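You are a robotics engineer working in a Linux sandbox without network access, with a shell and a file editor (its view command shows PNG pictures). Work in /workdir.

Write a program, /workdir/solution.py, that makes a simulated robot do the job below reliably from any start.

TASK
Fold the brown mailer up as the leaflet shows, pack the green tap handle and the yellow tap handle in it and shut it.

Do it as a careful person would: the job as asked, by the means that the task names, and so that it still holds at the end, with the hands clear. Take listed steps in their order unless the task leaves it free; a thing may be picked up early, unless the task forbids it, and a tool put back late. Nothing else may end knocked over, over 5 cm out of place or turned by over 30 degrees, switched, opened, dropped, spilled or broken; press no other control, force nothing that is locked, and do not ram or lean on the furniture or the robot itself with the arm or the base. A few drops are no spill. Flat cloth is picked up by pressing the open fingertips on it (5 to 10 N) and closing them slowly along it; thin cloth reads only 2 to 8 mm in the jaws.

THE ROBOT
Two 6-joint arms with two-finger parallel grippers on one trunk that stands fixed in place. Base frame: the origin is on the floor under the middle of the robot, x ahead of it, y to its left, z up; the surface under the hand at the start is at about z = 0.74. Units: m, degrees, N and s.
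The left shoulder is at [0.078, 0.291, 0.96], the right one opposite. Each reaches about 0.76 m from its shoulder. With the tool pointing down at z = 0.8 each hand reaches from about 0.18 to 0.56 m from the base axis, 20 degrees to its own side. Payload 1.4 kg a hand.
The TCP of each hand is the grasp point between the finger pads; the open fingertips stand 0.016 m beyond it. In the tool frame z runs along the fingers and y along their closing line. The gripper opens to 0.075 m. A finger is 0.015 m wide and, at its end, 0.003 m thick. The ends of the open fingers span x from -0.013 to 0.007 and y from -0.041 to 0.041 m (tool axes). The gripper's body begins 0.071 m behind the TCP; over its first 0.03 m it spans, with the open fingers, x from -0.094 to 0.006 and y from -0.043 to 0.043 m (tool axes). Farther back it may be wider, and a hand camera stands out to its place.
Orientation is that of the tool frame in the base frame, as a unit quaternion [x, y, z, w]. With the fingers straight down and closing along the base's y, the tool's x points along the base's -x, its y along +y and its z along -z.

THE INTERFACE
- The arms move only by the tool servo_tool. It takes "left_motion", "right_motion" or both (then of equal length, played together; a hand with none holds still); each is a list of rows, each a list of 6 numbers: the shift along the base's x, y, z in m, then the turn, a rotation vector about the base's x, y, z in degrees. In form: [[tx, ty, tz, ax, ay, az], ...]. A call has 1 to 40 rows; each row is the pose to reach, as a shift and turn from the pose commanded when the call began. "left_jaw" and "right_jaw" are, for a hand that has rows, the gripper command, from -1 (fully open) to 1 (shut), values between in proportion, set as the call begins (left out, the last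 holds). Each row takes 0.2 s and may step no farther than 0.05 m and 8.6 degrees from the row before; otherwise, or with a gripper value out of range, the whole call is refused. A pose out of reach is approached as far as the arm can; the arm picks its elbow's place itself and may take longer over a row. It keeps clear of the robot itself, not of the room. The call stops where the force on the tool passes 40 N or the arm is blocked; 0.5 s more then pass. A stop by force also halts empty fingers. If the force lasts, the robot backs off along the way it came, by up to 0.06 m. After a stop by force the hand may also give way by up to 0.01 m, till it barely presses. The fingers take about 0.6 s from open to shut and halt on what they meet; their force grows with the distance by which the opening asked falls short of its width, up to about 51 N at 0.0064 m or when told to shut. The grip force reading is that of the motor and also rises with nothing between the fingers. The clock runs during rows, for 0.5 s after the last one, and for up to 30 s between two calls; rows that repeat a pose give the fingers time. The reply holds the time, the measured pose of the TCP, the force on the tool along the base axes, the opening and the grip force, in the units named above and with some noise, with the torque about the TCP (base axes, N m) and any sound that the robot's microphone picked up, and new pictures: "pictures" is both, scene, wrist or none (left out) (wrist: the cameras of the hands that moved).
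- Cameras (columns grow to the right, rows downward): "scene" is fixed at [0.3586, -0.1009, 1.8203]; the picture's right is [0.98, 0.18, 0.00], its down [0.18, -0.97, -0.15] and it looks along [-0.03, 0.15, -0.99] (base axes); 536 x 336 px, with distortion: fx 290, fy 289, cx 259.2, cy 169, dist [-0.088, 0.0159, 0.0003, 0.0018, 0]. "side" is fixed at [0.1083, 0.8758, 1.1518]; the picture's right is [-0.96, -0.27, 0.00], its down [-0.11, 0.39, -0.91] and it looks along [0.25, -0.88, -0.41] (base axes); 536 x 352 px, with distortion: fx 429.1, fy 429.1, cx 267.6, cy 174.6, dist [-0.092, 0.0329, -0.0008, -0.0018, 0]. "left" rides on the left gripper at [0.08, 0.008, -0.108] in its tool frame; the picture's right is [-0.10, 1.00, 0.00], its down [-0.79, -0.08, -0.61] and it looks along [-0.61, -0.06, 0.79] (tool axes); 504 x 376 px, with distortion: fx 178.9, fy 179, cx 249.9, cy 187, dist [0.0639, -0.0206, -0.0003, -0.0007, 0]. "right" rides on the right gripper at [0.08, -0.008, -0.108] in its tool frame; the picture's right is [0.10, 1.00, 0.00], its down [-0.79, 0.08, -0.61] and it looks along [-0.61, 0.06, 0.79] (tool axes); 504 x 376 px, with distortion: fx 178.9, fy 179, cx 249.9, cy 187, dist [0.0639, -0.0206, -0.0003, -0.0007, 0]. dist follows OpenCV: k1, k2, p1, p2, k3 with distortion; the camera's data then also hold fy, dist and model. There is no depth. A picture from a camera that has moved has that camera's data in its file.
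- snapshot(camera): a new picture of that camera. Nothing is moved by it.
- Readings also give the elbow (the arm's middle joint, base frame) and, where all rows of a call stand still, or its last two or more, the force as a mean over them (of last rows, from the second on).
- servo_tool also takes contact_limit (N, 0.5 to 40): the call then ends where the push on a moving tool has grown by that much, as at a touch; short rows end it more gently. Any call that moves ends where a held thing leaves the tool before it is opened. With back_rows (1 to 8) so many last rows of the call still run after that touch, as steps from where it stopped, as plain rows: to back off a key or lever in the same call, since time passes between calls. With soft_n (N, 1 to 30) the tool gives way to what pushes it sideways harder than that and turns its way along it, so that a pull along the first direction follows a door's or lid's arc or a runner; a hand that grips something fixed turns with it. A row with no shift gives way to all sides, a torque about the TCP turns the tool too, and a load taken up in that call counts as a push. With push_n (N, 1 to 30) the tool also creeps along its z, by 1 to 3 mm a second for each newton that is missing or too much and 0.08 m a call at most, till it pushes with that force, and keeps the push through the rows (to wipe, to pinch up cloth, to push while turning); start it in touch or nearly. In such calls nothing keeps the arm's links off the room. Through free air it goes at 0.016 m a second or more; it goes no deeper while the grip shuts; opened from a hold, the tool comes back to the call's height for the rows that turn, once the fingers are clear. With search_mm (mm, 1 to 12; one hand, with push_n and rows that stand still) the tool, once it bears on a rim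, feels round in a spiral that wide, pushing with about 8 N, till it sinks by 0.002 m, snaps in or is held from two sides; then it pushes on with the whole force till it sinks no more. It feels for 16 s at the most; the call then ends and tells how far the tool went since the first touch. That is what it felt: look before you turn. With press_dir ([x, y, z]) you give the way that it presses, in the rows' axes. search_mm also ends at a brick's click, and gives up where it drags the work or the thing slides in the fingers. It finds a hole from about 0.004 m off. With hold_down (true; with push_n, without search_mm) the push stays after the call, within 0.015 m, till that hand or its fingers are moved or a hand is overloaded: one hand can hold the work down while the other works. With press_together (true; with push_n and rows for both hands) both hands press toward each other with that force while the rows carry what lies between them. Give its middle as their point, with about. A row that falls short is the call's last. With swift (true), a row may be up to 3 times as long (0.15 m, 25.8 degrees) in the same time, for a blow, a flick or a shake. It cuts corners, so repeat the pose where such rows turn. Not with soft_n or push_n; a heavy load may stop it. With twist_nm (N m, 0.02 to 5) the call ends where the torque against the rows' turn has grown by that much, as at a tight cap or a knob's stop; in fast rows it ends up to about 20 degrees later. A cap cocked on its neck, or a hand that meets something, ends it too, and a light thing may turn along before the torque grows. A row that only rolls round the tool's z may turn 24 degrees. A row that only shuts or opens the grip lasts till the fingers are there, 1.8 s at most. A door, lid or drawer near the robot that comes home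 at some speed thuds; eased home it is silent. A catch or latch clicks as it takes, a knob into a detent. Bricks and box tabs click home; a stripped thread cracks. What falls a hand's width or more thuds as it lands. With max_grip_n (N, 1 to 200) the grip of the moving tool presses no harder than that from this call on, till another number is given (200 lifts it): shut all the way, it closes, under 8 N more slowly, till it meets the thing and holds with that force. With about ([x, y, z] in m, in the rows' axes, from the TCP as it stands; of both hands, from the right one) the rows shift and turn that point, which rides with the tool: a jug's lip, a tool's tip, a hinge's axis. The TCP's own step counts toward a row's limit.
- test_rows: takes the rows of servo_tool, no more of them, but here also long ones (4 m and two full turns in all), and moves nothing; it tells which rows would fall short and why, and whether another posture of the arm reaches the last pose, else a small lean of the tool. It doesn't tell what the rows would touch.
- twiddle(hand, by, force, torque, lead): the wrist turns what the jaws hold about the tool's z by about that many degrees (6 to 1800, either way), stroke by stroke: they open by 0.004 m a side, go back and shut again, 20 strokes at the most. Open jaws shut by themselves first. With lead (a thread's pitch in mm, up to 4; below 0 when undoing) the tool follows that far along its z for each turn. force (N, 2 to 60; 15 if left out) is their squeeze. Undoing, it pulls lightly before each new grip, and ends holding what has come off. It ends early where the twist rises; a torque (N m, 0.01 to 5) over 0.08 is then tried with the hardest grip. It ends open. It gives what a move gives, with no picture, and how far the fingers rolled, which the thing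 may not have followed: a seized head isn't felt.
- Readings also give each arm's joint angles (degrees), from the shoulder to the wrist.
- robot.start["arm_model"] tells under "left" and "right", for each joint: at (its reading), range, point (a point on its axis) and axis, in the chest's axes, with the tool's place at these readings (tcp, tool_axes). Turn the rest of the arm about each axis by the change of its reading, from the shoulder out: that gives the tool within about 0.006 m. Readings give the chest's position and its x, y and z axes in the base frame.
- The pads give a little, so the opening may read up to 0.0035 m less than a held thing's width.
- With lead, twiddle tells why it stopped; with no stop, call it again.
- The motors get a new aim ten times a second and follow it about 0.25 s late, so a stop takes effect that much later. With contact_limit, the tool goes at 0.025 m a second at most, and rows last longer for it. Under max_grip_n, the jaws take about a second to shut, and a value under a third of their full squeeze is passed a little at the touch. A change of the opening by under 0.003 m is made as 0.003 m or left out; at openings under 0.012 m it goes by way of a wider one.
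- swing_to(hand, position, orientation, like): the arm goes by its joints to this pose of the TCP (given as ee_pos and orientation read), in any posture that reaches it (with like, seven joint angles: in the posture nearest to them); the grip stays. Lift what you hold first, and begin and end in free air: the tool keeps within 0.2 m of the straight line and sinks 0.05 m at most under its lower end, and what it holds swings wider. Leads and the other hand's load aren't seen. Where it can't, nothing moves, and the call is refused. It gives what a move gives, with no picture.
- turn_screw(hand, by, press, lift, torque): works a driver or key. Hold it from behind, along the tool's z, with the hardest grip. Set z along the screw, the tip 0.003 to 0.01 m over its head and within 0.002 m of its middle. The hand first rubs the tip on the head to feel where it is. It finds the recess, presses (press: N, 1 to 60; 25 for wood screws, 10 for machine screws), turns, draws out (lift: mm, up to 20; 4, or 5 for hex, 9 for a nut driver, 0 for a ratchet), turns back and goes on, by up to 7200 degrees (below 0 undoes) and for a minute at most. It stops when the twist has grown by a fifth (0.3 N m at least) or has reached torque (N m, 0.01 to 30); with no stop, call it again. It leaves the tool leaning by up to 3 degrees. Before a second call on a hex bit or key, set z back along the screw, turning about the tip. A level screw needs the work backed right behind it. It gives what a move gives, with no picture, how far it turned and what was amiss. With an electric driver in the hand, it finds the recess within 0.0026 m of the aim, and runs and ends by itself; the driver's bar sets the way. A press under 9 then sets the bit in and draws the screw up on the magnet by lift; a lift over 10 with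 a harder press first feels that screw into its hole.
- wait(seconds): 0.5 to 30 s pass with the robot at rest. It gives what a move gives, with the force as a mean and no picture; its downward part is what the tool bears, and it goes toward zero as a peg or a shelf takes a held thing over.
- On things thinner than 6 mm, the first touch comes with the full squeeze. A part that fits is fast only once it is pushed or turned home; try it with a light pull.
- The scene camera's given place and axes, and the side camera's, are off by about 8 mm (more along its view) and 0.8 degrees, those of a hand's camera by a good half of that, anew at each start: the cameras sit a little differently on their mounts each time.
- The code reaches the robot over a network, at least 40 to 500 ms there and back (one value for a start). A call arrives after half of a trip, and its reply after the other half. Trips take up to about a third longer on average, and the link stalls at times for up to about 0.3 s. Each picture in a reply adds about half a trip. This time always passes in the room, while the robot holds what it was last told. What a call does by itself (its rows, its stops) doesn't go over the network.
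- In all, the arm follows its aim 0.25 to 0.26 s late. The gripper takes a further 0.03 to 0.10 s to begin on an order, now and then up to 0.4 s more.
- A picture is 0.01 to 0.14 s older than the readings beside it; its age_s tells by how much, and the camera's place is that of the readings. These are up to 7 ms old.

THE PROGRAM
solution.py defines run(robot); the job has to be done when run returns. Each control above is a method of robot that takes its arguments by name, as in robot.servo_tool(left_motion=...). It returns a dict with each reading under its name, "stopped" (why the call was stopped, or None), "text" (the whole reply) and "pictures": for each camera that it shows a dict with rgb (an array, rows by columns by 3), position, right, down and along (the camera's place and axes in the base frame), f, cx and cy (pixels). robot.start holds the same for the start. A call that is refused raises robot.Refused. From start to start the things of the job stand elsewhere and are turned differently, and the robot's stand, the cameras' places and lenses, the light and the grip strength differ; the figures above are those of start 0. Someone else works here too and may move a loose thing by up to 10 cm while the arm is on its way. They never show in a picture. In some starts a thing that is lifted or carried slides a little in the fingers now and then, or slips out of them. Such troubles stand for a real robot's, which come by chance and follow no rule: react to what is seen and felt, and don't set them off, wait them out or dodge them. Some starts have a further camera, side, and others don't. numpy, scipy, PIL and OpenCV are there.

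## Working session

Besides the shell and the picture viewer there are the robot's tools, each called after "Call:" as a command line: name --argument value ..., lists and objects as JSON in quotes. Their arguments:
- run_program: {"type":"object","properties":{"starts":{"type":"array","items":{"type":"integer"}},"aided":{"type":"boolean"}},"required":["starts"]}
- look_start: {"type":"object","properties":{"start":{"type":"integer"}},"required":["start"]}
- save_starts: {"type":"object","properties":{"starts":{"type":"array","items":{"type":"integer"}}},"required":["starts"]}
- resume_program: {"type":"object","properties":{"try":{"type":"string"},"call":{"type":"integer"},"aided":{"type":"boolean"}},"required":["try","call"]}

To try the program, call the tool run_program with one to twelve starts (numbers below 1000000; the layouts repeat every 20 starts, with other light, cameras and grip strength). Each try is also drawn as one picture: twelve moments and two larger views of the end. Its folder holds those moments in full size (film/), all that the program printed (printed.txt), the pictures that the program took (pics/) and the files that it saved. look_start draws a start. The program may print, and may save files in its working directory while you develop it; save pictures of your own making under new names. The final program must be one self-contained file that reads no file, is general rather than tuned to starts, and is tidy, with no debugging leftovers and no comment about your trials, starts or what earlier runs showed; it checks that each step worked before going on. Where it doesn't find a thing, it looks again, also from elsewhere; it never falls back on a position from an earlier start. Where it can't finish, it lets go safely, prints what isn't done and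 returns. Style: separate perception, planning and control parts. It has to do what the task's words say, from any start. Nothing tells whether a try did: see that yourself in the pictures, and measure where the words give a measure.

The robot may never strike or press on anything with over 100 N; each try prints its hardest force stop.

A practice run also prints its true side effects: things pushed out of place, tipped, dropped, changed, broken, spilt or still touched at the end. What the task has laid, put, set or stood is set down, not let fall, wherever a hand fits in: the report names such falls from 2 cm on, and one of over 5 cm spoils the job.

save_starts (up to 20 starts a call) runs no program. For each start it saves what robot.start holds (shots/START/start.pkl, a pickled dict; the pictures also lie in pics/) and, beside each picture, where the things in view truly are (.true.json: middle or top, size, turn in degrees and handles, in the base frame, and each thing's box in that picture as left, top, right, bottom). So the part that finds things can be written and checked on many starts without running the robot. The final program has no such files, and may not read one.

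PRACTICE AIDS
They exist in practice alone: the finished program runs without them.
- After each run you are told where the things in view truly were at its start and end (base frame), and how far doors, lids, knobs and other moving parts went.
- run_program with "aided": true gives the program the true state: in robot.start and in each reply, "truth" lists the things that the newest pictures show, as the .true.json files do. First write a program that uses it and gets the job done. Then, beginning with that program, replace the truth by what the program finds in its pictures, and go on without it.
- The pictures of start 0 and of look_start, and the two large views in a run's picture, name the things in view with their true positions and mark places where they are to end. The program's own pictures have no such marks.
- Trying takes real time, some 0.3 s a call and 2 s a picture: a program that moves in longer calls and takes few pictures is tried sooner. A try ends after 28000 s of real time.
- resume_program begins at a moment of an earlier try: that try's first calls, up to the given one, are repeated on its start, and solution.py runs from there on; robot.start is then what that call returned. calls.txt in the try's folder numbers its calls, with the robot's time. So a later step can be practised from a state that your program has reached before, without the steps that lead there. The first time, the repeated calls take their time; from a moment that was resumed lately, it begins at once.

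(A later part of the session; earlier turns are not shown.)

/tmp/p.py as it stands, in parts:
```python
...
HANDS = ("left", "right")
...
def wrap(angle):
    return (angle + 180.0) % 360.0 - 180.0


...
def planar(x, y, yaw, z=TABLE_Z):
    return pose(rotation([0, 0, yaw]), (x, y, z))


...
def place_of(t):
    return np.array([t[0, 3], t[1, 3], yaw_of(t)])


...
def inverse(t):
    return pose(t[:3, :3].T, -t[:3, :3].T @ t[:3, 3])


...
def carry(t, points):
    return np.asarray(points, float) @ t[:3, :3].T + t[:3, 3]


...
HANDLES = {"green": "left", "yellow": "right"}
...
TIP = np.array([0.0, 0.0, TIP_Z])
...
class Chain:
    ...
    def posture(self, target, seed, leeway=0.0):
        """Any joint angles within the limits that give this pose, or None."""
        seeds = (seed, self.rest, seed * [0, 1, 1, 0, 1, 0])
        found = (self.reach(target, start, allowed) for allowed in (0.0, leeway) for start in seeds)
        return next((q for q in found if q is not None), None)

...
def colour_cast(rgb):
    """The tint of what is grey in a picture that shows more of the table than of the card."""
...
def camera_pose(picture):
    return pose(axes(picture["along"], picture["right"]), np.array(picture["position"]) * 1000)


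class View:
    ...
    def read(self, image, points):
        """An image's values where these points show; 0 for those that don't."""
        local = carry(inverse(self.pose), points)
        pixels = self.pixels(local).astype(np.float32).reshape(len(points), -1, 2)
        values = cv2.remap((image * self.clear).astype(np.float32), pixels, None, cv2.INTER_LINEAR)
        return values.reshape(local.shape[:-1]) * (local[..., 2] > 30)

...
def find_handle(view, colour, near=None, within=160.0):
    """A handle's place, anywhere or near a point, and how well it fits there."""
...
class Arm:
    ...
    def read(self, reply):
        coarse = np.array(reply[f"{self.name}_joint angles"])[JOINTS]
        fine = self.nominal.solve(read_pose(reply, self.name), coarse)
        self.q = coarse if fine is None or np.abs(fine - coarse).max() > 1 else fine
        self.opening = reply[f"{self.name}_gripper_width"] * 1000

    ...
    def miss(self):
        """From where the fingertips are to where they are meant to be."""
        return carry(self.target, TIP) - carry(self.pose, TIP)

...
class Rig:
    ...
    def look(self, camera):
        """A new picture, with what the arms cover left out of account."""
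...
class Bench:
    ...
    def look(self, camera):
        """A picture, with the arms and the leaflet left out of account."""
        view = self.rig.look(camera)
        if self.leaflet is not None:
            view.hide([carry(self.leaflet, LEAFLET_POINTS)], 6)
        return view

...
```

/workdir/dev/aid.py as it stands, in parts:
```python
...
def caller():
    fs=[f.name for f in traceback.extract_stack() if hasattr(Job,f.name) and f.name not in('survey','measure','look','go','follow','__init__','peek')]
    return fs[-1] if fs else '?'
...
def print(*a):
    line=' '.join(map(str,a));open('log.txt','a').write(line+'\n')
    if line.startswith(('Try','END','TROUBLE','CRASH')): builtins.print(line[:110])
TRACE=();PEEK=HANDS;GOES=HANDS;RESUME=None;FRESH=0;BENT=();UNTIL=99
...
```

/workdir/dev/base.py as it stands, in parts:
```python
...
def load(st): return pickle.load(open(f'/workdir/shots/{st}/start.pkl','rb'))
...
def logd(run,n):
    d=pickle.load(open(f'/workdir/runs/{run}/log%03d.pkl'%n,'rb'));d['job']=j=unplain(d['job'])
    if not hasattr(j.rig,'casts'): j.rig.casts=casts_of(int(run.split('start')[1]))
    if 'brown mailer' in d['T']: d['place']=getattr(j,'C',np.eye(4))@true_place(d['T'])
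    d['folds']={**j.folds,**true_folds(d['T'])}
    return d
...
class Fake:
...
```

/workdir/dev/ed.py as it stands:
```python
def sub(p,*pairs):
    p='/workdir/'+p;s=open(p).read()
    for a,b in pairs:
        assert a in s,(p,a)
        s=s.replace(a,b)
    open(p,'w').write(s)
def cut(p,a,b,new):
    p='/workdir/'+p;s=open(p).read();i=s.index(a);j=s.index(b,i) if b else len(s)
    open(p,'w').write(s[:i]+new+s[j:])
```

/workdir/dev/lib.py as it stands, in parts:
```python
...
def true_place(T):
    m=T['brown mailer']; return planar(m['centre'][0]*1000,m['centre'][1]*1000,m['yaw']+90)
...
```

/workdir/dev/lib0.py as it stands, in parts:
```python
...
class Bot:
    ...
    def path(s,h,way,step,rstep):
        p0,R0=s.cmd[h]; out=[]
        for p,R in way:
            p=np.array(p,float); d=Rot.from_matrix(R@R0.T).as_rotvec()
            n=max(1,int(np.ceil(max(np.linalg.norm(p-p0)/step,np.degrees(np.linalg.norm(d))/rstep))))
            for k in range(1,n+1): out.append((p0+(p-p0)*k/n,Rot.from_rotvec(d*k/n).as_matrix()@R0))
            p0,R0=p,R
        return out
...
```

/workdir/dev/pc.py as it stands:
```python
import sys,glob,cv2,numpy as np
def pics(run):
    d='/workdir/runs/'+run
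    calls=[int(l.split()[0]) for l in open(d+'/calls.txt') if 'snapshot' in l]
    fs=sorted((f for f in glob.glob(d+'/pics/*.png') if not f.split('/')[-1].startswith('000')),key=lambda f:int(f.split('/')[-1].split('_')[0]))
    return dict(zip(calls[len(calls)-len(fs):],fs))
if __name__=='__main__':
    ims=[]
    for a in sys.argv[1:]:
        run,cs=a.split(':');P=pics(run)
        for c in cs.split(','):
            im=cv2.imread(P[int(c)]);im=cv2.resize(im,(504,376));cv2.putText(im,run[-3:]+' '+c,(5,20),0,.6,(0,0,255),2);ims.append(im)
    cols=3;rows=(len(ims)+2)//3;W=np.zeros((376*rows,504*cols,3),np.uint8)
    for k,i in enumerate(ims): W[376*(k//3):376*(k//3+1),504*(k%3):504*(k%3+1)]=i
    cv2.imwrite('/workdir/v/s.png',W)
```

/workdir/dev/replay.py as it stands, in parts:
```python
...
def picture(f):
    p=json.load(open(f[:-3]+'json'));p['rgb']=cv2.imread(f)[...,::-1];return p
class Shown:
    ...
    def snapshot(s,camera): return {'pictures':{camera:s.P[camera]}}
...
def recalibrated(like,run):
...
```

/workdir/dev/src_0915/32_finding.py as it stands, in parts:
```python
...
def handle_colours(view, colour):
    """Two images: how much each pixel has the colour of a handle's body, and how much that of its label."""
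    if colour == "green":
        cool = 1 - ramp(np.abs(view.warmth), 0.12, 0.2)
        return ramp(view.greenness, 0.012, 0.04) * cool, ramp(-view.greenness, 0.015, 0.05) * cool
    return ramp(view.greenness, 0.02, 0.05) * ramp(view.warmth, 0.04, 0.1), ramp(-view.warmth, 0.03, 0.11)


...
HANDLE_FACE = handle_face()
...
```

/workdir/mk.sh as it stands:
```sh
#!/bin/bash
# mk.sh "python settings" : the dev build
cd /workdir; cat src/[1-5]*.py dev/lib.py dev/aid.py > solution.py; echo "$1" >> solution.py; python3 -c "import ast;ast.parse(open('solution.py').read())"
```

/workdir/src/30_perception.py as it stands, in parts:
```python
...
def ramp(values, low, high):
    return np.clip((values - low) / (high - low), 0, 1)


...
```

```bash
cd /workdir; sed -n 48,80p runs/120_start626/calls.txt | tr '\n' ';'; echo; ls runs/120_start626/pics | grep png | sed -n 12,40p | tr '\n' ' '; cat src/32_finding.py; cat dev/r1.py; sed -n 1,40p dev/replay.py
```

```text
48 88.6 s snapshot;49 93.5 s snapshot;50 93.9 s snapshot;51 98.0 s servo_tool;52 98.2 s snapshot;53 98.7 s snapshot;54 102.8 s servo_tool;55 103.1 s snapshot;56 105.7 s servo_tool;57 106.0 s snapshot;58 109.5 s servo_tool;59 109.8 s snapshot;60 110.4 s snapshot;61 114.3 s servo_tool;62 114.6 s snapshot;63 117.1 s servo_tool;64 117.4 s snapshot;65 121.0 s servo_tool;66 121.2 s snapshot;67 121.8 s snapshot;68 125.6 s servo_tool;69 125.9 s snapshot;70 128.4 s servo_tool;71 128.7 s snapshot;72 132.3 s servo_tool;73 132.7 s snapshot;74 133.2 s snapshot;75 137.0 s servo_tool;76 137.3 s snapshot;77 139.9 s servo_tool;78 140.2 s snapshot;79 143.9 s servo_tool;80 144.2 s snapshot;
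015_left.png 017_left.png 020_left.png 022_left.png 025_left.png 027_left.png 030_left.png 034_right.png 037_right.png 039_right.png 042_right.png 044_right.png 047_right.png 049_right.png 052_right.png 054_right.png 057_right.png 059_scene.png 060_left.png 061_scene.png 063_left.png 064_scene.png 066_left.png 069_left.png 071_left.png 072_scene.png 074_left.png 077_left.png 079_left.png def spread_out(places, points):
    """A thing's points for many places (x, y, yaw) of it on the table."""
    c, s = cos(places[:, 2:]), sin(places[:, 2:])
    x, y, z = points.T
    return np.stack(np.broadcast_arrays(places[:, :1] + c * x - s * y, places[:, 1:2] + s * x + c * y, TABLE_Z + z), -1)


def match(patterns, guess, spans, steps):
    """The place (x, y, yaw) on the table at which a thing's patterns score best, and that score.

    A pattern is a view, an image of it, points of the thing and their weights.
    """
    def score(places):
        return sum(view.read(image, spread_out(places, points)) @ weights for view, image, points, weights in patterns)

    best, spans, steps = (np.array(a, float) for a in (guess, spans, steps))
    while True:
        ticks = [np.arange(-n, n + 1) * step for n, step in zip(np.round(spans / steps), steps)]
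        grid = best + np.stack(np.meshgrid(*ticks), axis=-1).reshape(-1, 3)
        scores = np.concatenate([score(part) for part in np.array_split(grid, len(grid) // 500 + 1)])
        best = grid[scores.argmax()]
        if steps[0] < 0.8:
            return best, scores.max()
        spans, steps = 1.5 * steps, steps / 2


def contrast(inside, outside):
    """Points and weights that score 1 where an image is 1 at the first points and -1 at the others."""
    return np.vstack([inside, outside]), np.r_[np.full(len(inside), 0.5 / len(inside)),
                                               np.full(len(outside), -0.5 / len(outside))]


def find_blank(view, guess, spans):
    """The flat blank's place, roughly, and how well it fits there."""
    points = contrast((OUTLINE - 10 * OUTLINE_NORMALS)[::3], (OUTLINE + 10 * OUTLINE_NORMALS)[::3])
    place, score = match([(view, view.card, *points)], guess, spans, (16, 16, 6))
    return planar(*place), score


def find_leaflet(view):
    """The leaflet's place, from its pale brown against the table's grey, and how well it fits there."""
    def rim(inset):
        half, up = LEAFLET_WIDTH / 2 - inset, np.linspace(inset, LEAFLET_LENGTH - 60, 12)
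        return on_leaflet(np.vstack([lattice([inset], np.linspace(-half, half, 24)), lattice(up, [-half, half])]))

    brown = 2 * ramp(view.warmth, 0.025, 0.07) - 1
    points = contrast(np.vstack([rim(5), rim(15), rim(60)]), np.vstack([rim(-5), rim(-15)]))
    place, score = match([(view, brown, *points)], (680, 0, 0), (210, 320, 20), (14, 20, 5))
    return planar(*place), score


def handle_colours(view, colour):
    """Two images: how much each pixel has the colour of a handle's body, and how much that of its label."""
    if colour == "green":
        cool = 1 - ramp(np.abs(view.warmth), 0.12, 0.2)
        return ramp(view.greenness, 0.012, 0.04) * cool, ramp(-view.greenness, 0.015, 0.05) * cool
    return ramp(view.greenness, 0.02, 0.05) * ramp(view.warmth, 0.04, 0.1), ramp(-view.warmth, 0.03, 0.11)


def handle_face():
    """Points of a handle's top, measured from the label's middle: those of the body, and those of the label."""
    points = lattice(np.arange(-59.5, 74, 3.0), np.arange(-16.5, 17, 3.0))
    points = points[np.abs(points[:, 1]) < np.interp(points[:, 0], *HANDLE_PROFILE.T)]
    points = at_height(points, HANDLE_TOP) - LABEL_MIDDLE
    label = (np.abs(points[:, :2]) < (34, 14)).all(axis=1)
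    return points[~label], points[label]


LABEL_MIDDLE = np.array([35.0, 0, 0])
HANDLE_FACE = handle_face()
TABLE_GRID = at_height(lattice(np.arange(150, 800, 6.0), np.arange(-720, 640, 6.0)), TABLE_Z + HANDLE_TOP)


def find_handle(view, colour, near=None, within=160.0):
    """A handle's place, anywhere or near a point, and how well it fits there."""
    body, label = handle_colours(view, colour)
    patterns = [(view, image, points, np.full(len(points), 0.5 / len(points)))
                for image, points in zip((1.3 * body - 0.3 - label, label - body), HANDLE_FACE)]
    grid = TABLE_GRID if near is None else TABLE_GRID[np.linalg.norm(TABLE_GRID - near, axis=1) < within]
    labels = grid[view.read(label, grid) > 0.4]
    crowd = cKDTree(labels).query_ball_point(labels, 22, return_length=True)
    found = [((0, 0, 0), 0.0)]
    while len(labels) and len(found) < 6:
        middle = labels[crowd.argmax()]
        found.append(match(patterns, (*middle[:2], 0), (18, 18, 180), (6, 6, 10)))
        others = np.linalg.norm(labels - middle, axis=1) > 45
        labels, crowd = labels[others], crowd[others]
    place, score = max(found, key=lambda item: item[1])
    return planar(*place) @ pose(None, -LABEL_MIDDLE), score


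exec(open('/workdir/dev/replay.py').read())
j=recalibrated('114_start506','113_start506');run='113_start506'
for c,o,ex in ((90,(75,75),None),(111,(75,75),{}),(130,(75,75),{}),(148,(75,75),{}),(165,(75,75),{}),(182,(75,75),{}),(192,(75,75),{}),(205,(75,75),{'right wing':22}),(220,(75,2),{'right wing':40}),(229,(0,2),{}),(237,(0,75),{"back": 27, "lid": 0, "right wing": 27}),(259,(0,75),{'back':78,'lid':-40})):
    if 100<c<190: j.place=j.blank_goal()
    if ex is None: ex=j.folds
    j.folds.update(ex);V=views_at(j,run,c,o)
    j.place,j.folds,fit=track(V,j.place,j.folds,list(ex),j.locked)
    print(c,place_of(j.place).round(1),round(fit),{AB[k]:round(a) for k,a in j.folds.items() if abs(a)>2})
    if c==90: cv2.imwrite('/workdir/v/a.png',tile([overlay(v,j.place,j.folds) for v in V],3))
exec(open('/workdir/dev/base.py').read())
import json
sys.path.insert(0,'/workdir/dev');import pc
def picture(f):
    p=json.load(open(f[:-3]+'json'));p['rgb']=cv2.imread(f)[...,::-1];return p
class Shown:
    def __init__(s,P): s.P=P
    def snapshot(s,camera): return {'pictures':{camera:s.P[camera]}}
def views_at(job,run,call,openings=(75,75)):
    F=pc.pics(run);P={c:picture(F[call+k]) for k,c in enumerate(('scene',*HANDS))}
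    for h,o in zip(HANDS,openings):
        a=job.rig.arms[h];a.q=a.nominal.posture(camera_pose(P[h])@inverse(a.given_mount),a.q);a.opening=o
    job.rig.robot=Shown(P);return [job.rig.look(c) for c in ('scene',*HANDS)]
def job_of(run,k): return unplain(pickle.load(open('/workdir/runs/%s/step%02d.pkl'%(run,k),'rb'))['job'])
def recalibrated(like,run):
    j=job_of(like,1);F=pc.pics(run);cs=sorted(F);V={h:[] for h in HANDS}
    for a in j.rig.arms.values(): a.chain,a.mount=a.nominal,a.given_mount
    j.rig.scene=camera_pose(picture(F[cs[0]]));rest={h:j.rig.arms[h].nominal.posture(aside(h),j.rig.arms[h].q) for h in HANDS}
    for c in cs:
        cam=F[c].split('_')[-1][:-4];p=picture(F[c]);j.rig.robot=Shown({cam:p})
        for h,a in j.rig.arms.items(): a.q=rest[h];a.opening=75
        if cam=='scene':
            if V['right']: scene=j.rig.look('scene');break
            continue
        a=j.rig.arms[cam];a.q=a.nominal.posture(camera_pose(p)@inverse(a.given_mount),a.q);V[cam].append(j.rig.look(cam))
    off,mounts,j.place=calibrate_arms(j.rig.arms,V,j.place)
    for h,a in j.rig.arms.items(): a.chain,a.mount=a.chain.corrected(off[h]),mounts[h]
    j.rig.scene=calibrate_fixed(scene,j.place);print(off,place_of(j.place));return j
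```

```bash
cd /workdir; python3 - <<'EOF'
import cv2,numpy as np,glob
fs=['runs/120_start626/pics/'+f for f in ('060_left.png','061_scene.png','063_left.png','064_scene.png','066_left.png','069_left.png')]
ims=[cv2.resize(cv2.imread(f),(504,376)) for f in fs]
cv2.imwrite('v/s.png',np.vstack([np.hstack(ims[:3]),np.hstack(ims[3:])]))
EOF
grep -n "class View" -A62 src/30_perception.py; grep -n "def colour_cast" -A12 src/30_perception.py
```

```text
25:class View:
26-    """One picture, with its lens and the pose (camera to base frame) at which it is taken to be."""
27-
28-    def __init__(self, picture, cast):
29-        self.rgb = (np.asarray(picture["rgb"], np.float32) + 2) / cast
30-        self.focal = np.array([picture["f"], picture.get("fy", picture["f"])])
31-        self.centre = np.array([picture["cx"], picture["cy"]])
32-        self.dist = np.array(picture.get("dist", np.zeros(5)), float)
33-        self.pose = self.given = camera_pose(picture)
34-        self.grey = self.rgb.mean(axis=2)
35-        self.red_over_blue = self.rgb[..., 0] - self.rgb[..., 2]
36-        red, green, blue = np.moveaxis(cv2.GaussianBlur(self.rgb, (0, 0), 0.7), 2, 0)
37-        self.warmth = (red - blue) / (red + blue + 10)
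38-        self.greenness = (2 * green - red - blue) / (2 * green + red + blue + 20)
39-        self.clear = np.ones(self.grey.shape, np.uint8)
40-        self.joints = None
41-        self.opening = None
42-
43-    def pixels(self, local):
44-        """Pixels of points given in the camera's frame."""
45-        xy = local[..., :2] / np.maximum(local[..., 2:], 1.0)
46-        x, y = xy[..., 0], xy[..., 1]
47-        r2 = np.minimum(x * x + y * y, 3.5)
48-        k1, k2, p1, p2, k3 = self.dist
49-        bent = xy * (1 + r2 * (k1 + r2 * (k2 + r2 * k3)))[..., None]
50-        bent += np.stack([2 * p1 * x * y + p2 * (r2 + 2 * x * x), p1 * (r2 + 2 * y * y) + 2 * p2 * x * y], -1)
51-        return bent * self.focal + self.centre
52-
53-    def read(self, image, points):
54-        """An image's values where these points show; 0 for those that don't."""
55-        local = carry(inverse(self.pose), points)
56-        pixels = self.pixels(local).astype(np.float32).reshape(len(points), -1, 2)
57-        values = cv2.remap((image * self.clear).astype(np.float32), pixels, None, cv2.INTER_LINEAR)
58-        return values.reshape(local.shape[:-1]) * (local[..., 2] > 30)
59-
60-    def hide(self, parts, margin=3):
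61-        """Leaves out of account what these convex parts cover."""
62-        for part in parts:
63-            local = carry(inverse(self.pose), part)
64-            local = local[local[:, 2] > 30]
65-            if len(local) > 2:
66-                hull = cv2.convexHull(np.int32(np.round(self.pixels(local))))
67-                cv2.fillConvexPoly(self.clear, hull, 0)
68-                cv2.polylines(self.clear, [hull], True, 0, 2 * margin)
69-
70-    @cached_property
71-    def slopes(self):
72-        """The gradients of the card's colour and of the grey, as shares of the brightness thereabouts."""
73-        bright = cv2.GaussianBlur(self.grey, (0, 0), 1.5) + 15
74-        return np.dstack([np.gradient(cv2.GaussianBlur(image, (0, 0), 0.7), axis=axis) / bright
75-                          for image in (self.red_over_blue, self.grey) for axis in (1, 0)])
76-
77-    @property
78-    def card(self):
79-        """1 where the picture has the card's colour, -1 where it has not."""
80-        return 2 * ramp(self.warmth, 0.1, 0.24) - 1
81-
82-
83-def sample(image, pixels):
84-    return map_coordinates(image, [pixels[..., 1], pixels[..., 0]], order=1, cval=np.nan)
85-
86-
87-def strongest(response, offsets):
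9:def colour_cast(rgb):
10-    """The tint of what is grey in a picture that shows more of the table than of the card."""
11-    rgb = np.asarray(rgb, np.float32) + 2
12-    grey = rgb.mean(axis=2, keepdims=True)
13-    tint = (rgb / grey)[((grey > 45) & (grey < 235))[..., 0]]
14-    warmth = tint[:, 0] - tint[:, 2]
15-    cast = np.median(tint[warmth <= np.median(warmth)], axis=0)
16-    for spread in (0.08, 0.05):
17-        cast = np.median(tint[np.abs(tint - cast).max(axis=1) < spread], axis=0)
18-    return cast
19-
20-
21-def camera_pose(picture):
```

View /workdir/v/s.png

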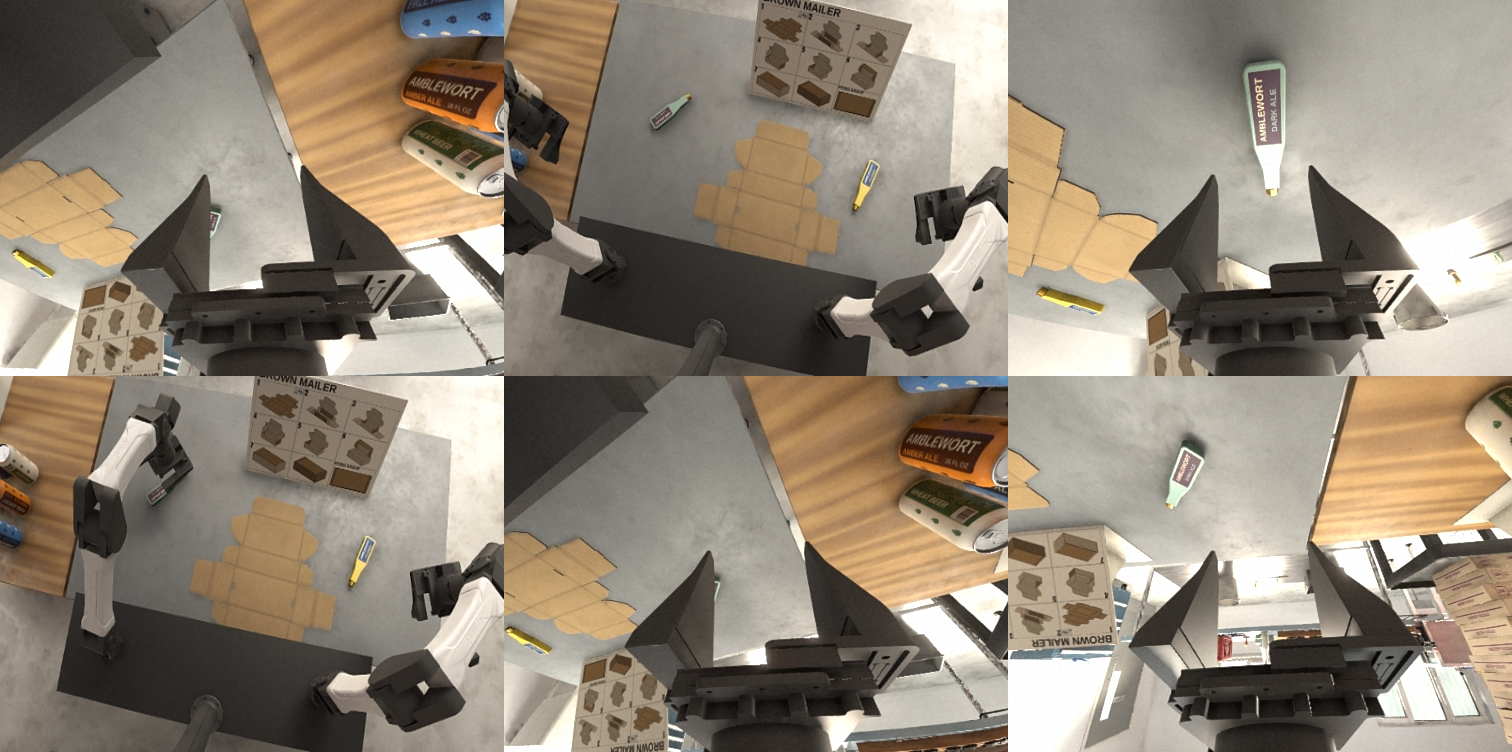

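```bash
cd /workdir; cat > dev/r2.py <<'EOF'
exec(open('/workdir/dev/replay.py').read())
run='120_start626';j=recalibrated('117_start526',run)
F=pc.pics(run)
def view_of(j,f):
    cam=f.split('_')[-1][:-4];p=picture(f);j.rig.robot=Shown({cam:p})
    if cam!='scene':
        a=j.rig.arms[cam];a.q=a.nominal.posture(camera_pose(p)@inverse(a.given_mount),a.q)
    return j.rig.look(cam)
j.rig.casts={c:colour_cast(cv2.imread(f'/workdir/runs/{run}/pics/000_{c}.png')[...,::-1]) for c in ('scene',*HANDS)} if glob.glob(f'/workdir/runs/{run}/pics/000_*') else j.rig.casts
print(j.rig.casts,glob.glob(f'/workdir/runs/{run}/pics/000_*'))
for c in sorted(F):
    if 48<c<62 or 300<c<375:
        v=view_of(j,F[c]);p,fit=find_handle(v,'green',np.array([508,257,750.]))
        print(c,F[c].split('/')[-1],place_of(p).round(),round(fit,2))
EOF
python3 dev/r2.py; ls runs/120_start626/pics | head -5
```

```text
{'left': array([-1.38,  0.3 ,  0.49,  2.32,  0.71, -1.62]), 'right': array([ 0.43, -0.65,  0.92, -1.45, -1.91, -1.66])} [ 265.64 -101.14   -1.81]
{'scene': array([1.05, 1.01, 0.94], dtype=float32), 'left': array([1.03, 1.01, 0.95], dtype=float32), 'right': array([1.02, 1.01, 0.97], dtype=float32)} ['/workdir/runs/120_start626/pics/000_scene.png', '/workdir/runs/120_start626/pics/000_left.json', '/workdir/runs/120_start626/pics/000_left.png', '/workdir/runs/120_start626/pics/000_scene.json', '/workdir/runs/120_start626/pics/000_right.png', '/workdir/runs/120_start626/pics/000_side.json', '/workdir/runs/120_start626/pics/000_right.json', '/workdir/runs/120_start626/pics/000_side.png']
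49 060_left.png [-35.   0.   0.] 0.0
50 061_scene.png [496. 266. 136.] 0.61
52 063_left.png [444. 322. -45.] 0.31
53 064_scene.png [496. 270. 140.] 0.18
55 066_left.png [-35.   0.   0.] 0.0
57 069_left.png [490. 275. 136.] 0.55
59 071_left.png [445. 322. -45.] 0.27
60 072_scene.png [ 491.  344. -132.] 0.13
301 325_left.png [490. 277. 136.] 0.57
303 327_left.png [445. 322. -45.] 0.26
304 328_scene.png [ 492.  343. -134.] 0.13
306 330_left.png [-35.   0.   0.] 0.0
308 332_left.png [490. 277. 136.] 0.55
310 334_left.png [444. 322. -45.] 0.28
311 335_scene.png [ 491.  343. -134.] 0.12
313 337_left.png [-35.   0.   0.] 0.0
315 339_left.png [491. 276. 136.] 0.6
317 341_left.png [445. 322. -45.] 0.29
318 342_scene.png [ 492.  342. -132.] 0.14
320 344_left.png [-35.   0.   0.] 0.0
322 346_left.png [490. 277. 136.] 0.59
324 348_left.png [444. 322. -44.] 0.29
325 349_scene.png [ 492.  342. -132.] 0.13
327 351_left.png [-35.   0.   0.] 0.0
329 353_left.png [490. 275. 136.] 0.56
331 355_left.png [445. 322. -45.] 0.28
332 356_scene.png [ 493.  343. -135.] 0.12
334 358_left.png [-35.   0.   0.] 0.0
336 360_left.png [490. 275. 136.] 0.45
338 362_left.png [445. 322. -45.] 0.27
339 363_scene.png [ 492.  343. -134.] 0.12
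341 365_left.png [-35.   0.   0.] 0.0
343 367_left.png [491. 275. 136.] 0.59
355 380_scene.png [-35.   0.   0.] 0.0
356 381_left.png [495. 268. 136.] 0.49
357 382_right.png [491. 261. 132.] 0.5
358 383_left.png [495. 268. 136.] 0.49
360 385_left.png [444. 321. -44.] 0.31
361 386_scene.png [495. 269. 138.] 0.16
363 388_left.png [-35.   0.   0.] 0.0
365 390_left.png [491. 276. 136.] 0.59
367 392_left.png [445. 322. -45.] 0.28
368 393_scene.png [ 492.  342. -132.] 0.13
370 395_left.png [-35.   0.   0.] 0.0
372 397_left.png [490. 275. 136.] 0.56
374 399_left.png [444. 322. -44.] 0.27
000_left.json
000_left.png
000_right.json
000_right.png
000_scene.json
```

Call:
save_starts --starts '[626]'

```text
shots/626: start.pkl, pics/000_scene.true.json, pics/000_right.true.json, pics/000_left.true.json, pics/000_side.true.json
```

```bash
cd /workdir; cp -r src dev/src_1110; python3 - <<'EOF'
import sys;sys.path.insert(0,'dev')
from ed import *
sub('src/30_perception.py',("""        self.clear = np.ones(self.grey.shape, np.uint8)
""","""        self.glare = ramp(green * cast[1], 242, 252)
        self.clear = np.ones(self.grey.shape, np.uint8)
"""))
sub('src/32_finding.py',('''    """A handle's place, anywhere or near a point, and how well it fits there."""
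    body, label = handle_colours(view, colour)
''','''    """A handle's place, anywhere or near a point, and how well it fits there. Its pale body may be overexposed."""
    body, label = handle_colours(view, colour)
    label, pale = label * (1 - view.glare), np.maximum(body, 0.8 * view.glare)
'''),("zip((1.3 * body - 0.3 - label, label - body), HANDLE_FACE)","zip((1.3 * pale - 0.3 - label, label - body), HANDLE_FACE)"))
EOF
python3 dev/r2.py | sed -n 3,16p; ls shots | wc -l; ls -d runs/11[0-9]_* runs/10[2-9]_* | wc -l; grep -n "def truth\|def true_place" -A8 dev/lib.py | head -30
```

```text
49 060_left.png [-35.   0.   0.] 0.0
50 061_scene.png [496. 266. 136.] 0.61
52 063_left.png [494. 273. 138.] 0.6
53 064_scene.png [496. 270. 140.] 0.18
55 066_left.png [-35.   0.   0.] 0.0
57 069_left.png [490. 275. 136.] 0.58
59 071_left.png [495. 274. 136.] 0.58
60 072_scene.png [ 491.  344. -132.] 0.13
301 325_left.png [490. 277. 136.] 0.59
303 327_left.png [495. 273. 138.] 0.58
304 328_scene.png [ 492.  343. -134.] 0.13
306 330_left.png [-35.   0.   0.] 0.0
308 332_left.png [490. 277. 136.] 0.57
310 334_left.png [494. 274. 136.] 0.58
21
67
3:def truth(r):
4-    return {t['name'].replace('brown mailer ',''):t for t in r.get('truth',[])}
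5-TN={'back':'back wall','front':'front wall','lid':'lid','tuck':'tuck flap'};AB={'back':'B','front':'F','lid':'lid','tuck':'tuck'}
6-for s_,S_ in(('left','L'),('right','R')):
7-    for a_,b_,c_ in(('back ear','back ear','be'),('front ear','front ear','fe'),('outer','outer wall','o'),('top','wall top','t'),('inner','inner wall','i'),('wing','lid wing','w')):
8-        TN[f'{s_} {a_}']=f'{s_} {b_}';AB[f'{s_} {a_}']=S_+c_
9-def true_folds(T): return {k:T[n]['now'] for k,n in TN.items() if n in T}
10:def true_place(T):
11-    m=T['brown mailer']; return planar(m['centre'][0]*1000,m['centre'][1]*1000,m['yaw']+90)
12-def plain(x):
13-    if isinstance(x,dict): return {k:plain(v) for k,v in x.items()}
14-    if isinstance(x,(list,tuple)): return type(x)(plain(v) for v in x)
15-    if type(x).__name__ in('Job','Aided','Rig','Traced','Arm','Chain','Belief'): return {'__class':type(x).__name__,**{k:plain(v) for k,v in x.__dict__.items() if k!='robot'}}
16-    return x
17-def unplain(x):
18-    if isinstance(x,dict):
```

```bash
cd /workdir; nproc; cat > dev/h1.py <<'EOF'
exec(open('/workdir/dev/base.py').read())
from multiprocessing import Pool
def one(run):
    out=[];T={}
    for f in sorted(glob.glob(f'/workdir/runs/{run}/log*.pkl'))[:45]:
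        n=int(f[-7:-4]);d=logd(run,n);j=d['job'];T.update(d['T'])
        if not hasattr(j,'C') or (d['kind']!='handle' and n%6): continue
        j.rig.robot=Fake(d['pics'])
        for cam in d['pics']:
            v=j.look(cam);g=v.glare
            for c in HANDLES:
                t=T.get(c+' tap handle')
                if t is None: continue
                t=j.C@planar(t['centre'][0]*1000,t['centre'][1]*1000,t['yaw']);r=[]
                for v.glare in (0*g,g):
                    p,fit=find_handle(v,c);e=wrap(place_of(p)-place_of(t));e[:2]=(place_of(p)-place_of(t))[:2]
                    r+=[fit,np.hypot(*e[:2]),abs(e[2])]
                out.append((run,n,cam,c,d['kind'],*r))
    return out
runs=[r.split('/')[-1] for r in sorted(glob.glob('/workdir/runs/112_*')+glob.glob('/workdir/runs/117_*'))]
with Pool(4) as P: R=sum(P.map(one,runs),[])
pickle.dump(R,open('/tmp/h1.pkl','wb'))
A=np.array([r[5:] for r in R])
for k,name in ((0,'old'),(3,'new')):
    f,e,a=A[:,k:k+3].T;good=(e<25)&(a<15)
    print(name,len(f),'found',((f>.33)&good).sum(),'weak',((f<=.33)&(f>.15)&good).sum(),'false>.33',((f>.33)&~good).sum(),'false>.25',((f>.25)&~good).sum(),'err',np.percentile(e[good&(f>.33)],[50,95]).round(1))
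for r in R:
    if r[8]>.25 and not (r[9]<25 and r[10]<15): print(r[:5],np.round(r[5:],2))
EOF
time OMP_NUM_THREADS=1 python3 dev/h1.py | head -50
```

```text
2
old 1326 found 516 weak 31 false>.33 64 false>.25 105 err [ 4.1 13. ]
new 1326 found 516 weak 30 false>.33 65 false>.25 108 err [ 4.1 13. ]
('112_start412', 2, 'left', 'yellow', 'handle') [ 0.51 37.35  3.93  0.51 37.35  3.93]
('112_start412', 44, 'left', 'yellow', 'handle') [ 0.38 50.62 23.43  0.38 50.62 23.43]
('112_start412', 45, 'left', 'yellow', 'handle') [ 0.4  51.58 28.43  0.4  51.58 28.43]
('112_start413', 2, 'left', 'yellow', 'handle') [ 0.45 47.33  1.6   0.45 47.33  1.6 ]
('112_start413', 5, 'right', 'green', 'handle') [ 0.28 75.74 28.9   0.29 75.09 30.15]
('112_start413', 12, 'right', 'green', 'survey') [ 0.36 16.   21.4   0.39 13.4  16.4 ]
('112_start413', 43, 'left', 'yellow', 'handle') [ 0.35 61.7  21.35  0.35 61.7  21.35]
('112_start414', 5, 'right', 'green', 'handle') [ 0.37 70.47 24.88  0.37 70.47 24.88]
('112_start414', 18, 'left', 'yellow', 'survey') [ 0.3  45.95 60.13  0.3  45.95 60.13]
('112_start414', 41, 'left', 'yellow', 'handle') [ 0.33 70.45 33.88  0.33 70.45 33.88]
('112_start414', 42, 'left', 'yellow', 'handle') [ 0.33 71.59 36.38  0.33 71.59 36.38]
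('112_start415', 2, 'left', 'yellow', 'handle') [ 0.43 45.36  3.31  0.43 45.36  3.31]
('112_start415', 5, 'right', 'green', 'handle') [ 0.44 55.68 12.19  0.44 55.68 12.19]
('112_start415', 6, 'right', 'green', 'handle') [ 0.47 26.37  4.69  0.47 26.37  4.69]
('112_start415', 42, 'left', 'yellow', 'handle') [ 0.32 70.91 19.31  0.32 70.91 19.31]
('112_start415', 43, 'left', 'yellow', 'handle') [ 0.33 70.73 20.56  0.33 70.73 20.56]
('112_start416', 2, 'left', 'yellow', 'handle') [  0.38 122.34 172.23   0.38 122.34 172.23]
('112_start416', 4, 'left', 'yellow', 'handle') [  0.27 608.56  94.73   0.27 608.56  94.73]
('112_start416', 12, 'right', 'yellow', 'survey') [   0.29 1093.68  152.52    0.29 1093.68  152.52]
('112_start416', 18, 'right', 'green', 'survey') [ 0.34 11.2  23.02  0.34 11.2  23.02]
('112_start416', 18, 'right', 'yellow', 'survey') [   0.26 1093.03  152.52    0.26 1093.03  152.52]
('112_start416', 42, 'right', 'green', 'survey') [ 0.32 11.6  19.27  0.32 11.6  19.27]
('112_start416', 44, 'left', 'yellow', 'handle') [ 0.41 52.29 27.52  0.41 52.29 27.52]
('112_start416', 45, 'left', 'yellow', 'handle') [ 0.42 51.72 25.02  0.42 51.72 25.02]
('112_start417', 2, 'left', 'yellow', 'handle') [ 0.54 32.46  3.86  0.54 32.46  3.86]
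('112_start417', 12, 'right', 'green', 'survey') [ 0.24 14.43 24.64  0.3   9.68 22.14]
('112_start417', 24, 'right', 'green', 'survey') [ 0.27 12.69 24.64  0.32  9.66 23.39]
('112_start417', 36, 'right', 'green', 'survey') [ 0.28 13.44 24.64  0.32  9.75 20.89]
('112_start417', 43, 'left', 'yellow', 'handle') [ 0.38 40.87 26.36  0.38 40.87 26.36]
('112_start417', 44, 'left', 'yellow', 'handle') [ 0.39 39.58 23.86  0.39 39.58 23.86]
('112_start418', 2, 'left', 'yellow', 'handle') [ 0.41 31.99  3.1   0.41 31.99  3.1 ]
('112_start418', 5, 'right', 'green', 'handle') [  0.28  80.27 115.65   0.28  80.27 115.65]
('112_start418', 24, 'right', 'green', 'survey') [ 0.48 23.72 15.65  0.48 23.72 15.65]
('112_start419', 2, 'left', 'yellow', 'handle') [ 0.43 43.34  0.32  0.43 43.34  0.32]
('112_start419', 3, 'left', 'yellow', 'handle') [   0.28 1027.54   42.18    0.28 1027.54   42.18]
('112_start419', 24, 'right', 'green', 'survey') [ 0.33 10.44 21.43  0.33 10.44 21.43]
('112_start419', 42, 'right', 'green', 'survey') [ 0.33  9.55 22.68  0.33  9.55 22.68]
('112_start419', 45, 'left', 'yellow', 'handle') [ 0.33 50.06 28.32  0.33 50.06 28.32]
('112_start420', 2, 'left', 'yellow', 'handle') [ 0.42 30.53  3.44  0.42 30.53  3.44]
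('112_start420', 3, 'left', 'yellow', 'handle') [ 0.41 35.27  4.69  0.41 35.27  4.69]
('112_start420', 5, 'right', 'green', 'handle') [ 0.39 57.64 34.19  0.39 57.64 34.19]
('112_start420', 24, 'left', 'yellow', 'survey') [  0.31 444.88 116.69   0.31 444.88 116.69]
('112_start421', 2, 'left', 'yellow', 'handle') [ 0.37 10.07 20.67  0.37 10.07 20.67]
('112_start421', 5, 'right', 'green', 'handle') [ 0.32 53.83 38.17  0.32 53.83 38.17]
('112_start421', 6, 'right', 'yellow', 'handle') [  0.26 580.74  66.92   0.26 580.74  66.92]
('112_start421', 44, 'left', 'yellow', 'handle') [ 0.39 10.16 26.92  0.39 10.16 26.92]
('112_start421', 45, 'left', 'yellow', 'handle') [ 0.39 10.69 26.92  0.39 10.69 26.92]
('112_start422', 24, 'left', 'yellow', 'survey') [ 0.33 42.2  57.88  0.33 42.2  57.88]Exception ignored on flushing sys.stdout:
BrokenPipeError: [Errno 32] Broken pipe

real	2m17.701s
user	3m22.538s
sys	1m5.250s
```

```bash
cd /workdir; python3 - <<'EOF'
import pickle,numpy as np
R=pickle.load(open('/tmp/h1.pkl','rb'))
own=[r for r in R if r[2] in('scene',{'green':'left','yellow':'right'}[r[3]])]
for r in own:
    if r[8]>.30 and not (r[9]<25 and r[10]<15): print(r[:5],np.round(r[5:],2))
for c in('green','yellow'):
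  for cam in('scene','own'):
    f=np.array([r[8] for r in own if r[3]==c and (r[2]=='scene')==(cam=='scene') and r[4]=='handle' and r[9]<10 and r[10]<10]);print(c,cam,len(f),np.percentile(f,[0,5,25,50,100]).round(2))
EOF
grep -n "" runs/120_start630/calls.txt | wc -l; python3 - <<'EOF'
import sys;sys.path.insert(0,'/workdir/dev');import pc
F=pc.pics('120_start630');print([c for c in F if F[c].endswith('scene.png') and 400<c<620])
EOF
cat runs/120_start630/printed.txt
```

```text
('117_start516', 12, 'right', 'yellow', 'survey') [3.10000e-01 1.08694e+03 1.25180e+02 3.10000e-01 1.08694e+03 1.25180e+02]
green scene 44 [0.3  0.38 0.57 0.61 0.73]
green own 77 [0.33 0.52 0.71 0.75 0.84]
yellow scene 51 [0.24 0.38 0.59 0.65 0.72]
yellow own 57 [0.51 0.56 0.73 0.75 0.81]
1227
[401, 415, 423, 431, 457, 475, 501, 510, 532, 543, 565, 585, 602, 618]
Try 1 to raise the back wall: a move ended early: stopped in row 7 (left hand): the arm was blocked (forearm on something outside); the commanded pose is now the measured one.
Try 1 to roll the right wall in: the crease of the right top stands at -5 degrees.
The mailer is folded, packed and shut.
```

```bash
cd /workdir; sed -n 425,505p runs/120_start630/calls.txt | awk '{printf "%s:%s:%s ",$1,$2,substr($4,1,4)}'; python3 dev/pc.py 120_start630:457,475,501,510,532,543
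```

```text
425:779.5:snap 426:788.5:serv 427:790.0:serv 428:791.3:serv 429:793.4:serv 430:795.7:serv 431:795.9:snap 432:796.2:snap 433:796.5:snap 434:800.4:serv 435:803.1:serv 436:811.9:serv 437:813.1:serv 438:817.8:serv 439:819.4:serv 440:820.8:serv 441:822.3:serv 442:823.8:serv 443:825.3:serv 444:826.8:serv 445:828.3:serv 446:830.2:serv 447:831.5:serv 448:832.6:serv 449:835.0:serv 450:835.9:swin 451:838.4:serv 452:839.2:swin 453:844.4:serv 454:848.6:serv 455:852.3:serv 456:856.0:serv 457:856.2:snap 458:856.4:snap 459:856.7:snap 460:862.6:serv 461:866.3:serv 462:868.0:serv 463:869.5:serv 464:871.0:serv 465:872.4:serv 466:874.7:serv 467:876.5:serv 468:878.2:serv 469:879.9:serv 470:881.5:serv 471:882.9:serv 472:885.7:serv 473:890.5:serv 474:894.2:serv 475:894.3:snap 476:894.7:snap 477:895.0:snap 478:900.9:serv 479:902.6:serv 480:904.1:serv 481:905.5:serv 482:908.4:serv 483:912.9:serv 484:915.6:serv 485:923.9:serv 486:928.6:serv 487:930.1:serv 488:931.7:serv 489:933.3:serv 490:934.7:serv 491:936.2:serv 492:937.7:serv 493:939.2:serv 494:941.9:serv 495:944.0:serv 496:948.1:serv 497:951.5:serv 498:954.9:serv 499:960.4:serv 500:964.0:serv 501:964.1:snap 502:964.4:snap 503:964.7:snap 504:970.6:serv 505:972.3:serv 
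```

View /workdir/v/s.png

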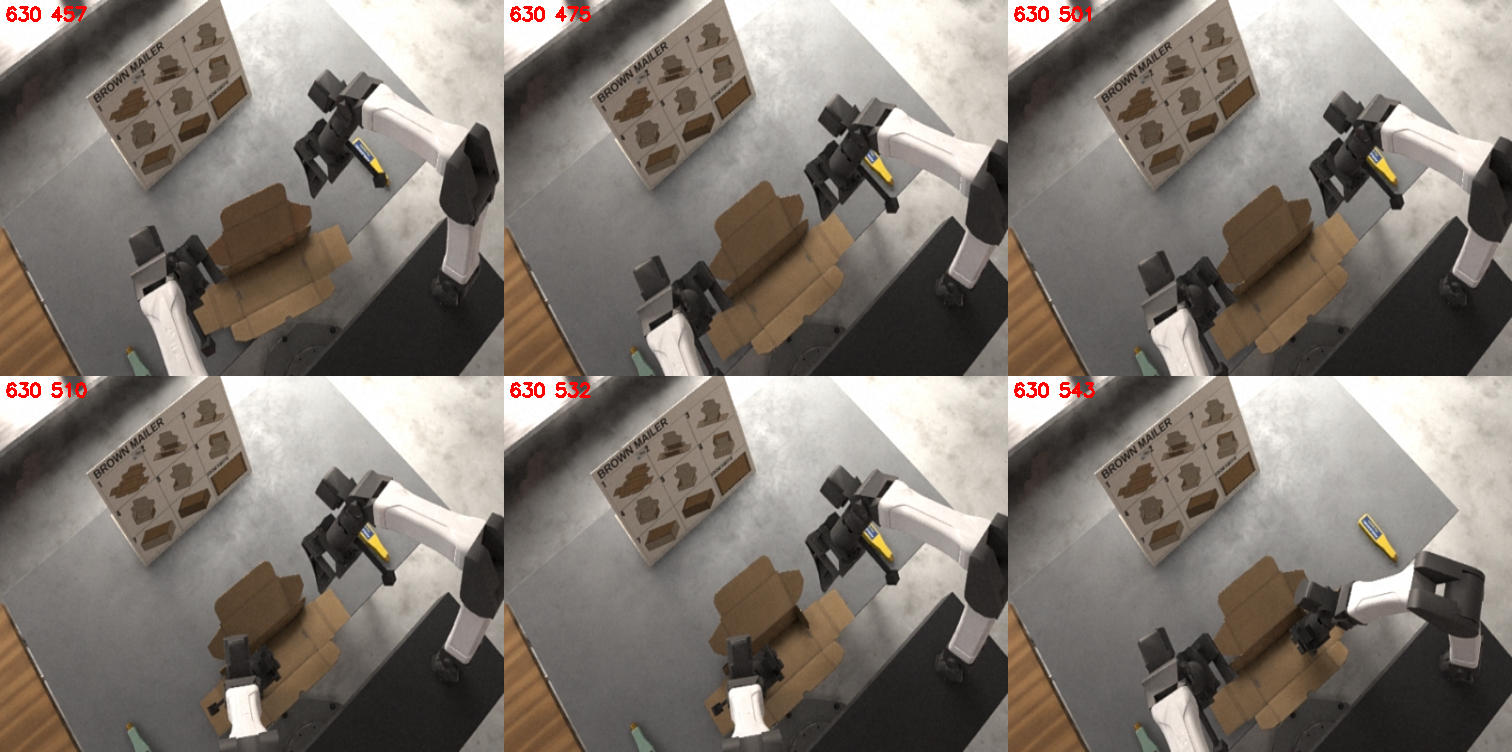

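```bash
cd /workdir; python3 - <<'EOF'
import cv2,numpy as np,glob
d='runs/120_start618/pics/'
fs=sorted(glob.glob(d+'*_right.png'),key=lambda f:int(f.split('/')[-1].split('_')[0]))
print([f[-13:] for f in fs[-16:]])
ims=[cv2.resize(cv2.imread(f)[0:260,130:390],(420,420)) for f in fs[-15:-12]]
cv2.imwrite('v/s.png',np.hstack(ims))
EOF
grep -n "HANDLE_PROFILE =\|HANDLE_WIDTH =\|HANDLE_TOP =\|^FRONT_X\|^BACK_X\|HANDLE_WIDTH," -A1 src/10_geometry.py; for r in 512 513 514 516 517 519; do grep -h "== 10" runs/117_start$r/log.txt; done
```

```text
['810_right.png', '812_right.png', '819_right.png', '823_right.png', '827_right.png', '846_right.png', '860_right.png', '892_right.png', '899_right.png', '912_right.png', '943_right.png', '954_right.png', '963_right.png', '981_right.png', '005_right.png', '019_right.png']
119:FRONT_X, BACK_X, LID_X, TUCK_X, BLANK_END = -51.5, 51.5, 112.6, 212.2, 266.5
120-EAR_Y, WING_Y, OUTER_Y, TOP_Y, INNER_Y, RIM_Y = 99.9, 91.9, 103.3, 164.3, 171.1, 230.0
--
209:HANDLE_TOP, HANDLE_WIDTH = 18.0, 35.0
210:HANDLE_PROFILE = np.array([(-75, 8), (-61, 8), (-60, 9.5), (-29, 9.8), (-1, 17), (68, 19), (75, 14)])
211-HANDLE_OUTLINE = np.vstack([HANDLE_PROFILE, HANDLE_PROFILE[::-1] * [1, -1]])
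== 10 pack the handles call 660 t 1168
== 10 pack the handles call 670 t 1188
== 10 pack the handles call 627 t 1312
== 10 pack the handles call 672 t 1213
== 10 pack the handles call 645 t 1161
== 10 pack the handles call 709 t 1530
```

View /workdir/v/s.png

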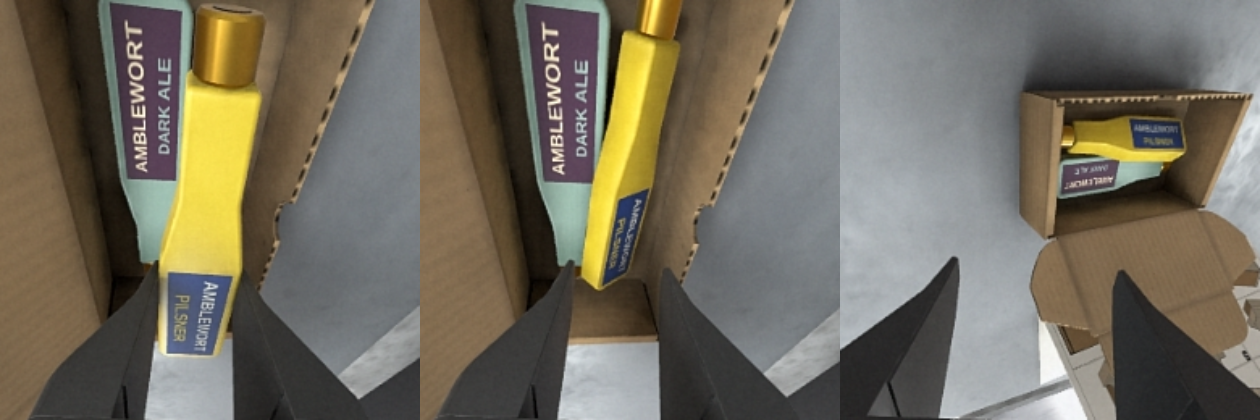

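```bash
cd /workdir; cat >> dev/aid.py <<'EOF'
def pack_peek(s,hand,force=False):
    if caller() not in TRACE: return
    a=s.rig.arms[hand];tip=carry(inverse(s.place)@a.pose,TIP)
    if abs(tip[1])>90: return
    spy=s.rig.robot;spy.T={}
    for c in ('scene',hand): spy.snapshot(camera=c)
    B=true_place(spy.T) if 'brown mailer' in spy.T else inverse(s.C)@s.place
    H=[(c[0],carry(inverse(B),np.array(spy.T[c+' tap handle']['centre'])*1000).round().tolist()) for c in HANDLES if c+' tap handle' in spy.T]
    print(f'  c{spy.calls}',hand[0],tip.round(1),'m',a.miss.round(1),f'o{a.opening:.0f}','box',place_of(inverse(s.place)@s.C@B).round(1),H)
EOF
./mk.sh "UNTIL=11;RESUME=('117_start512',10);TRACE=('move_handle',);Aided.peek=pack_peek"
```

```text
(no output)
```

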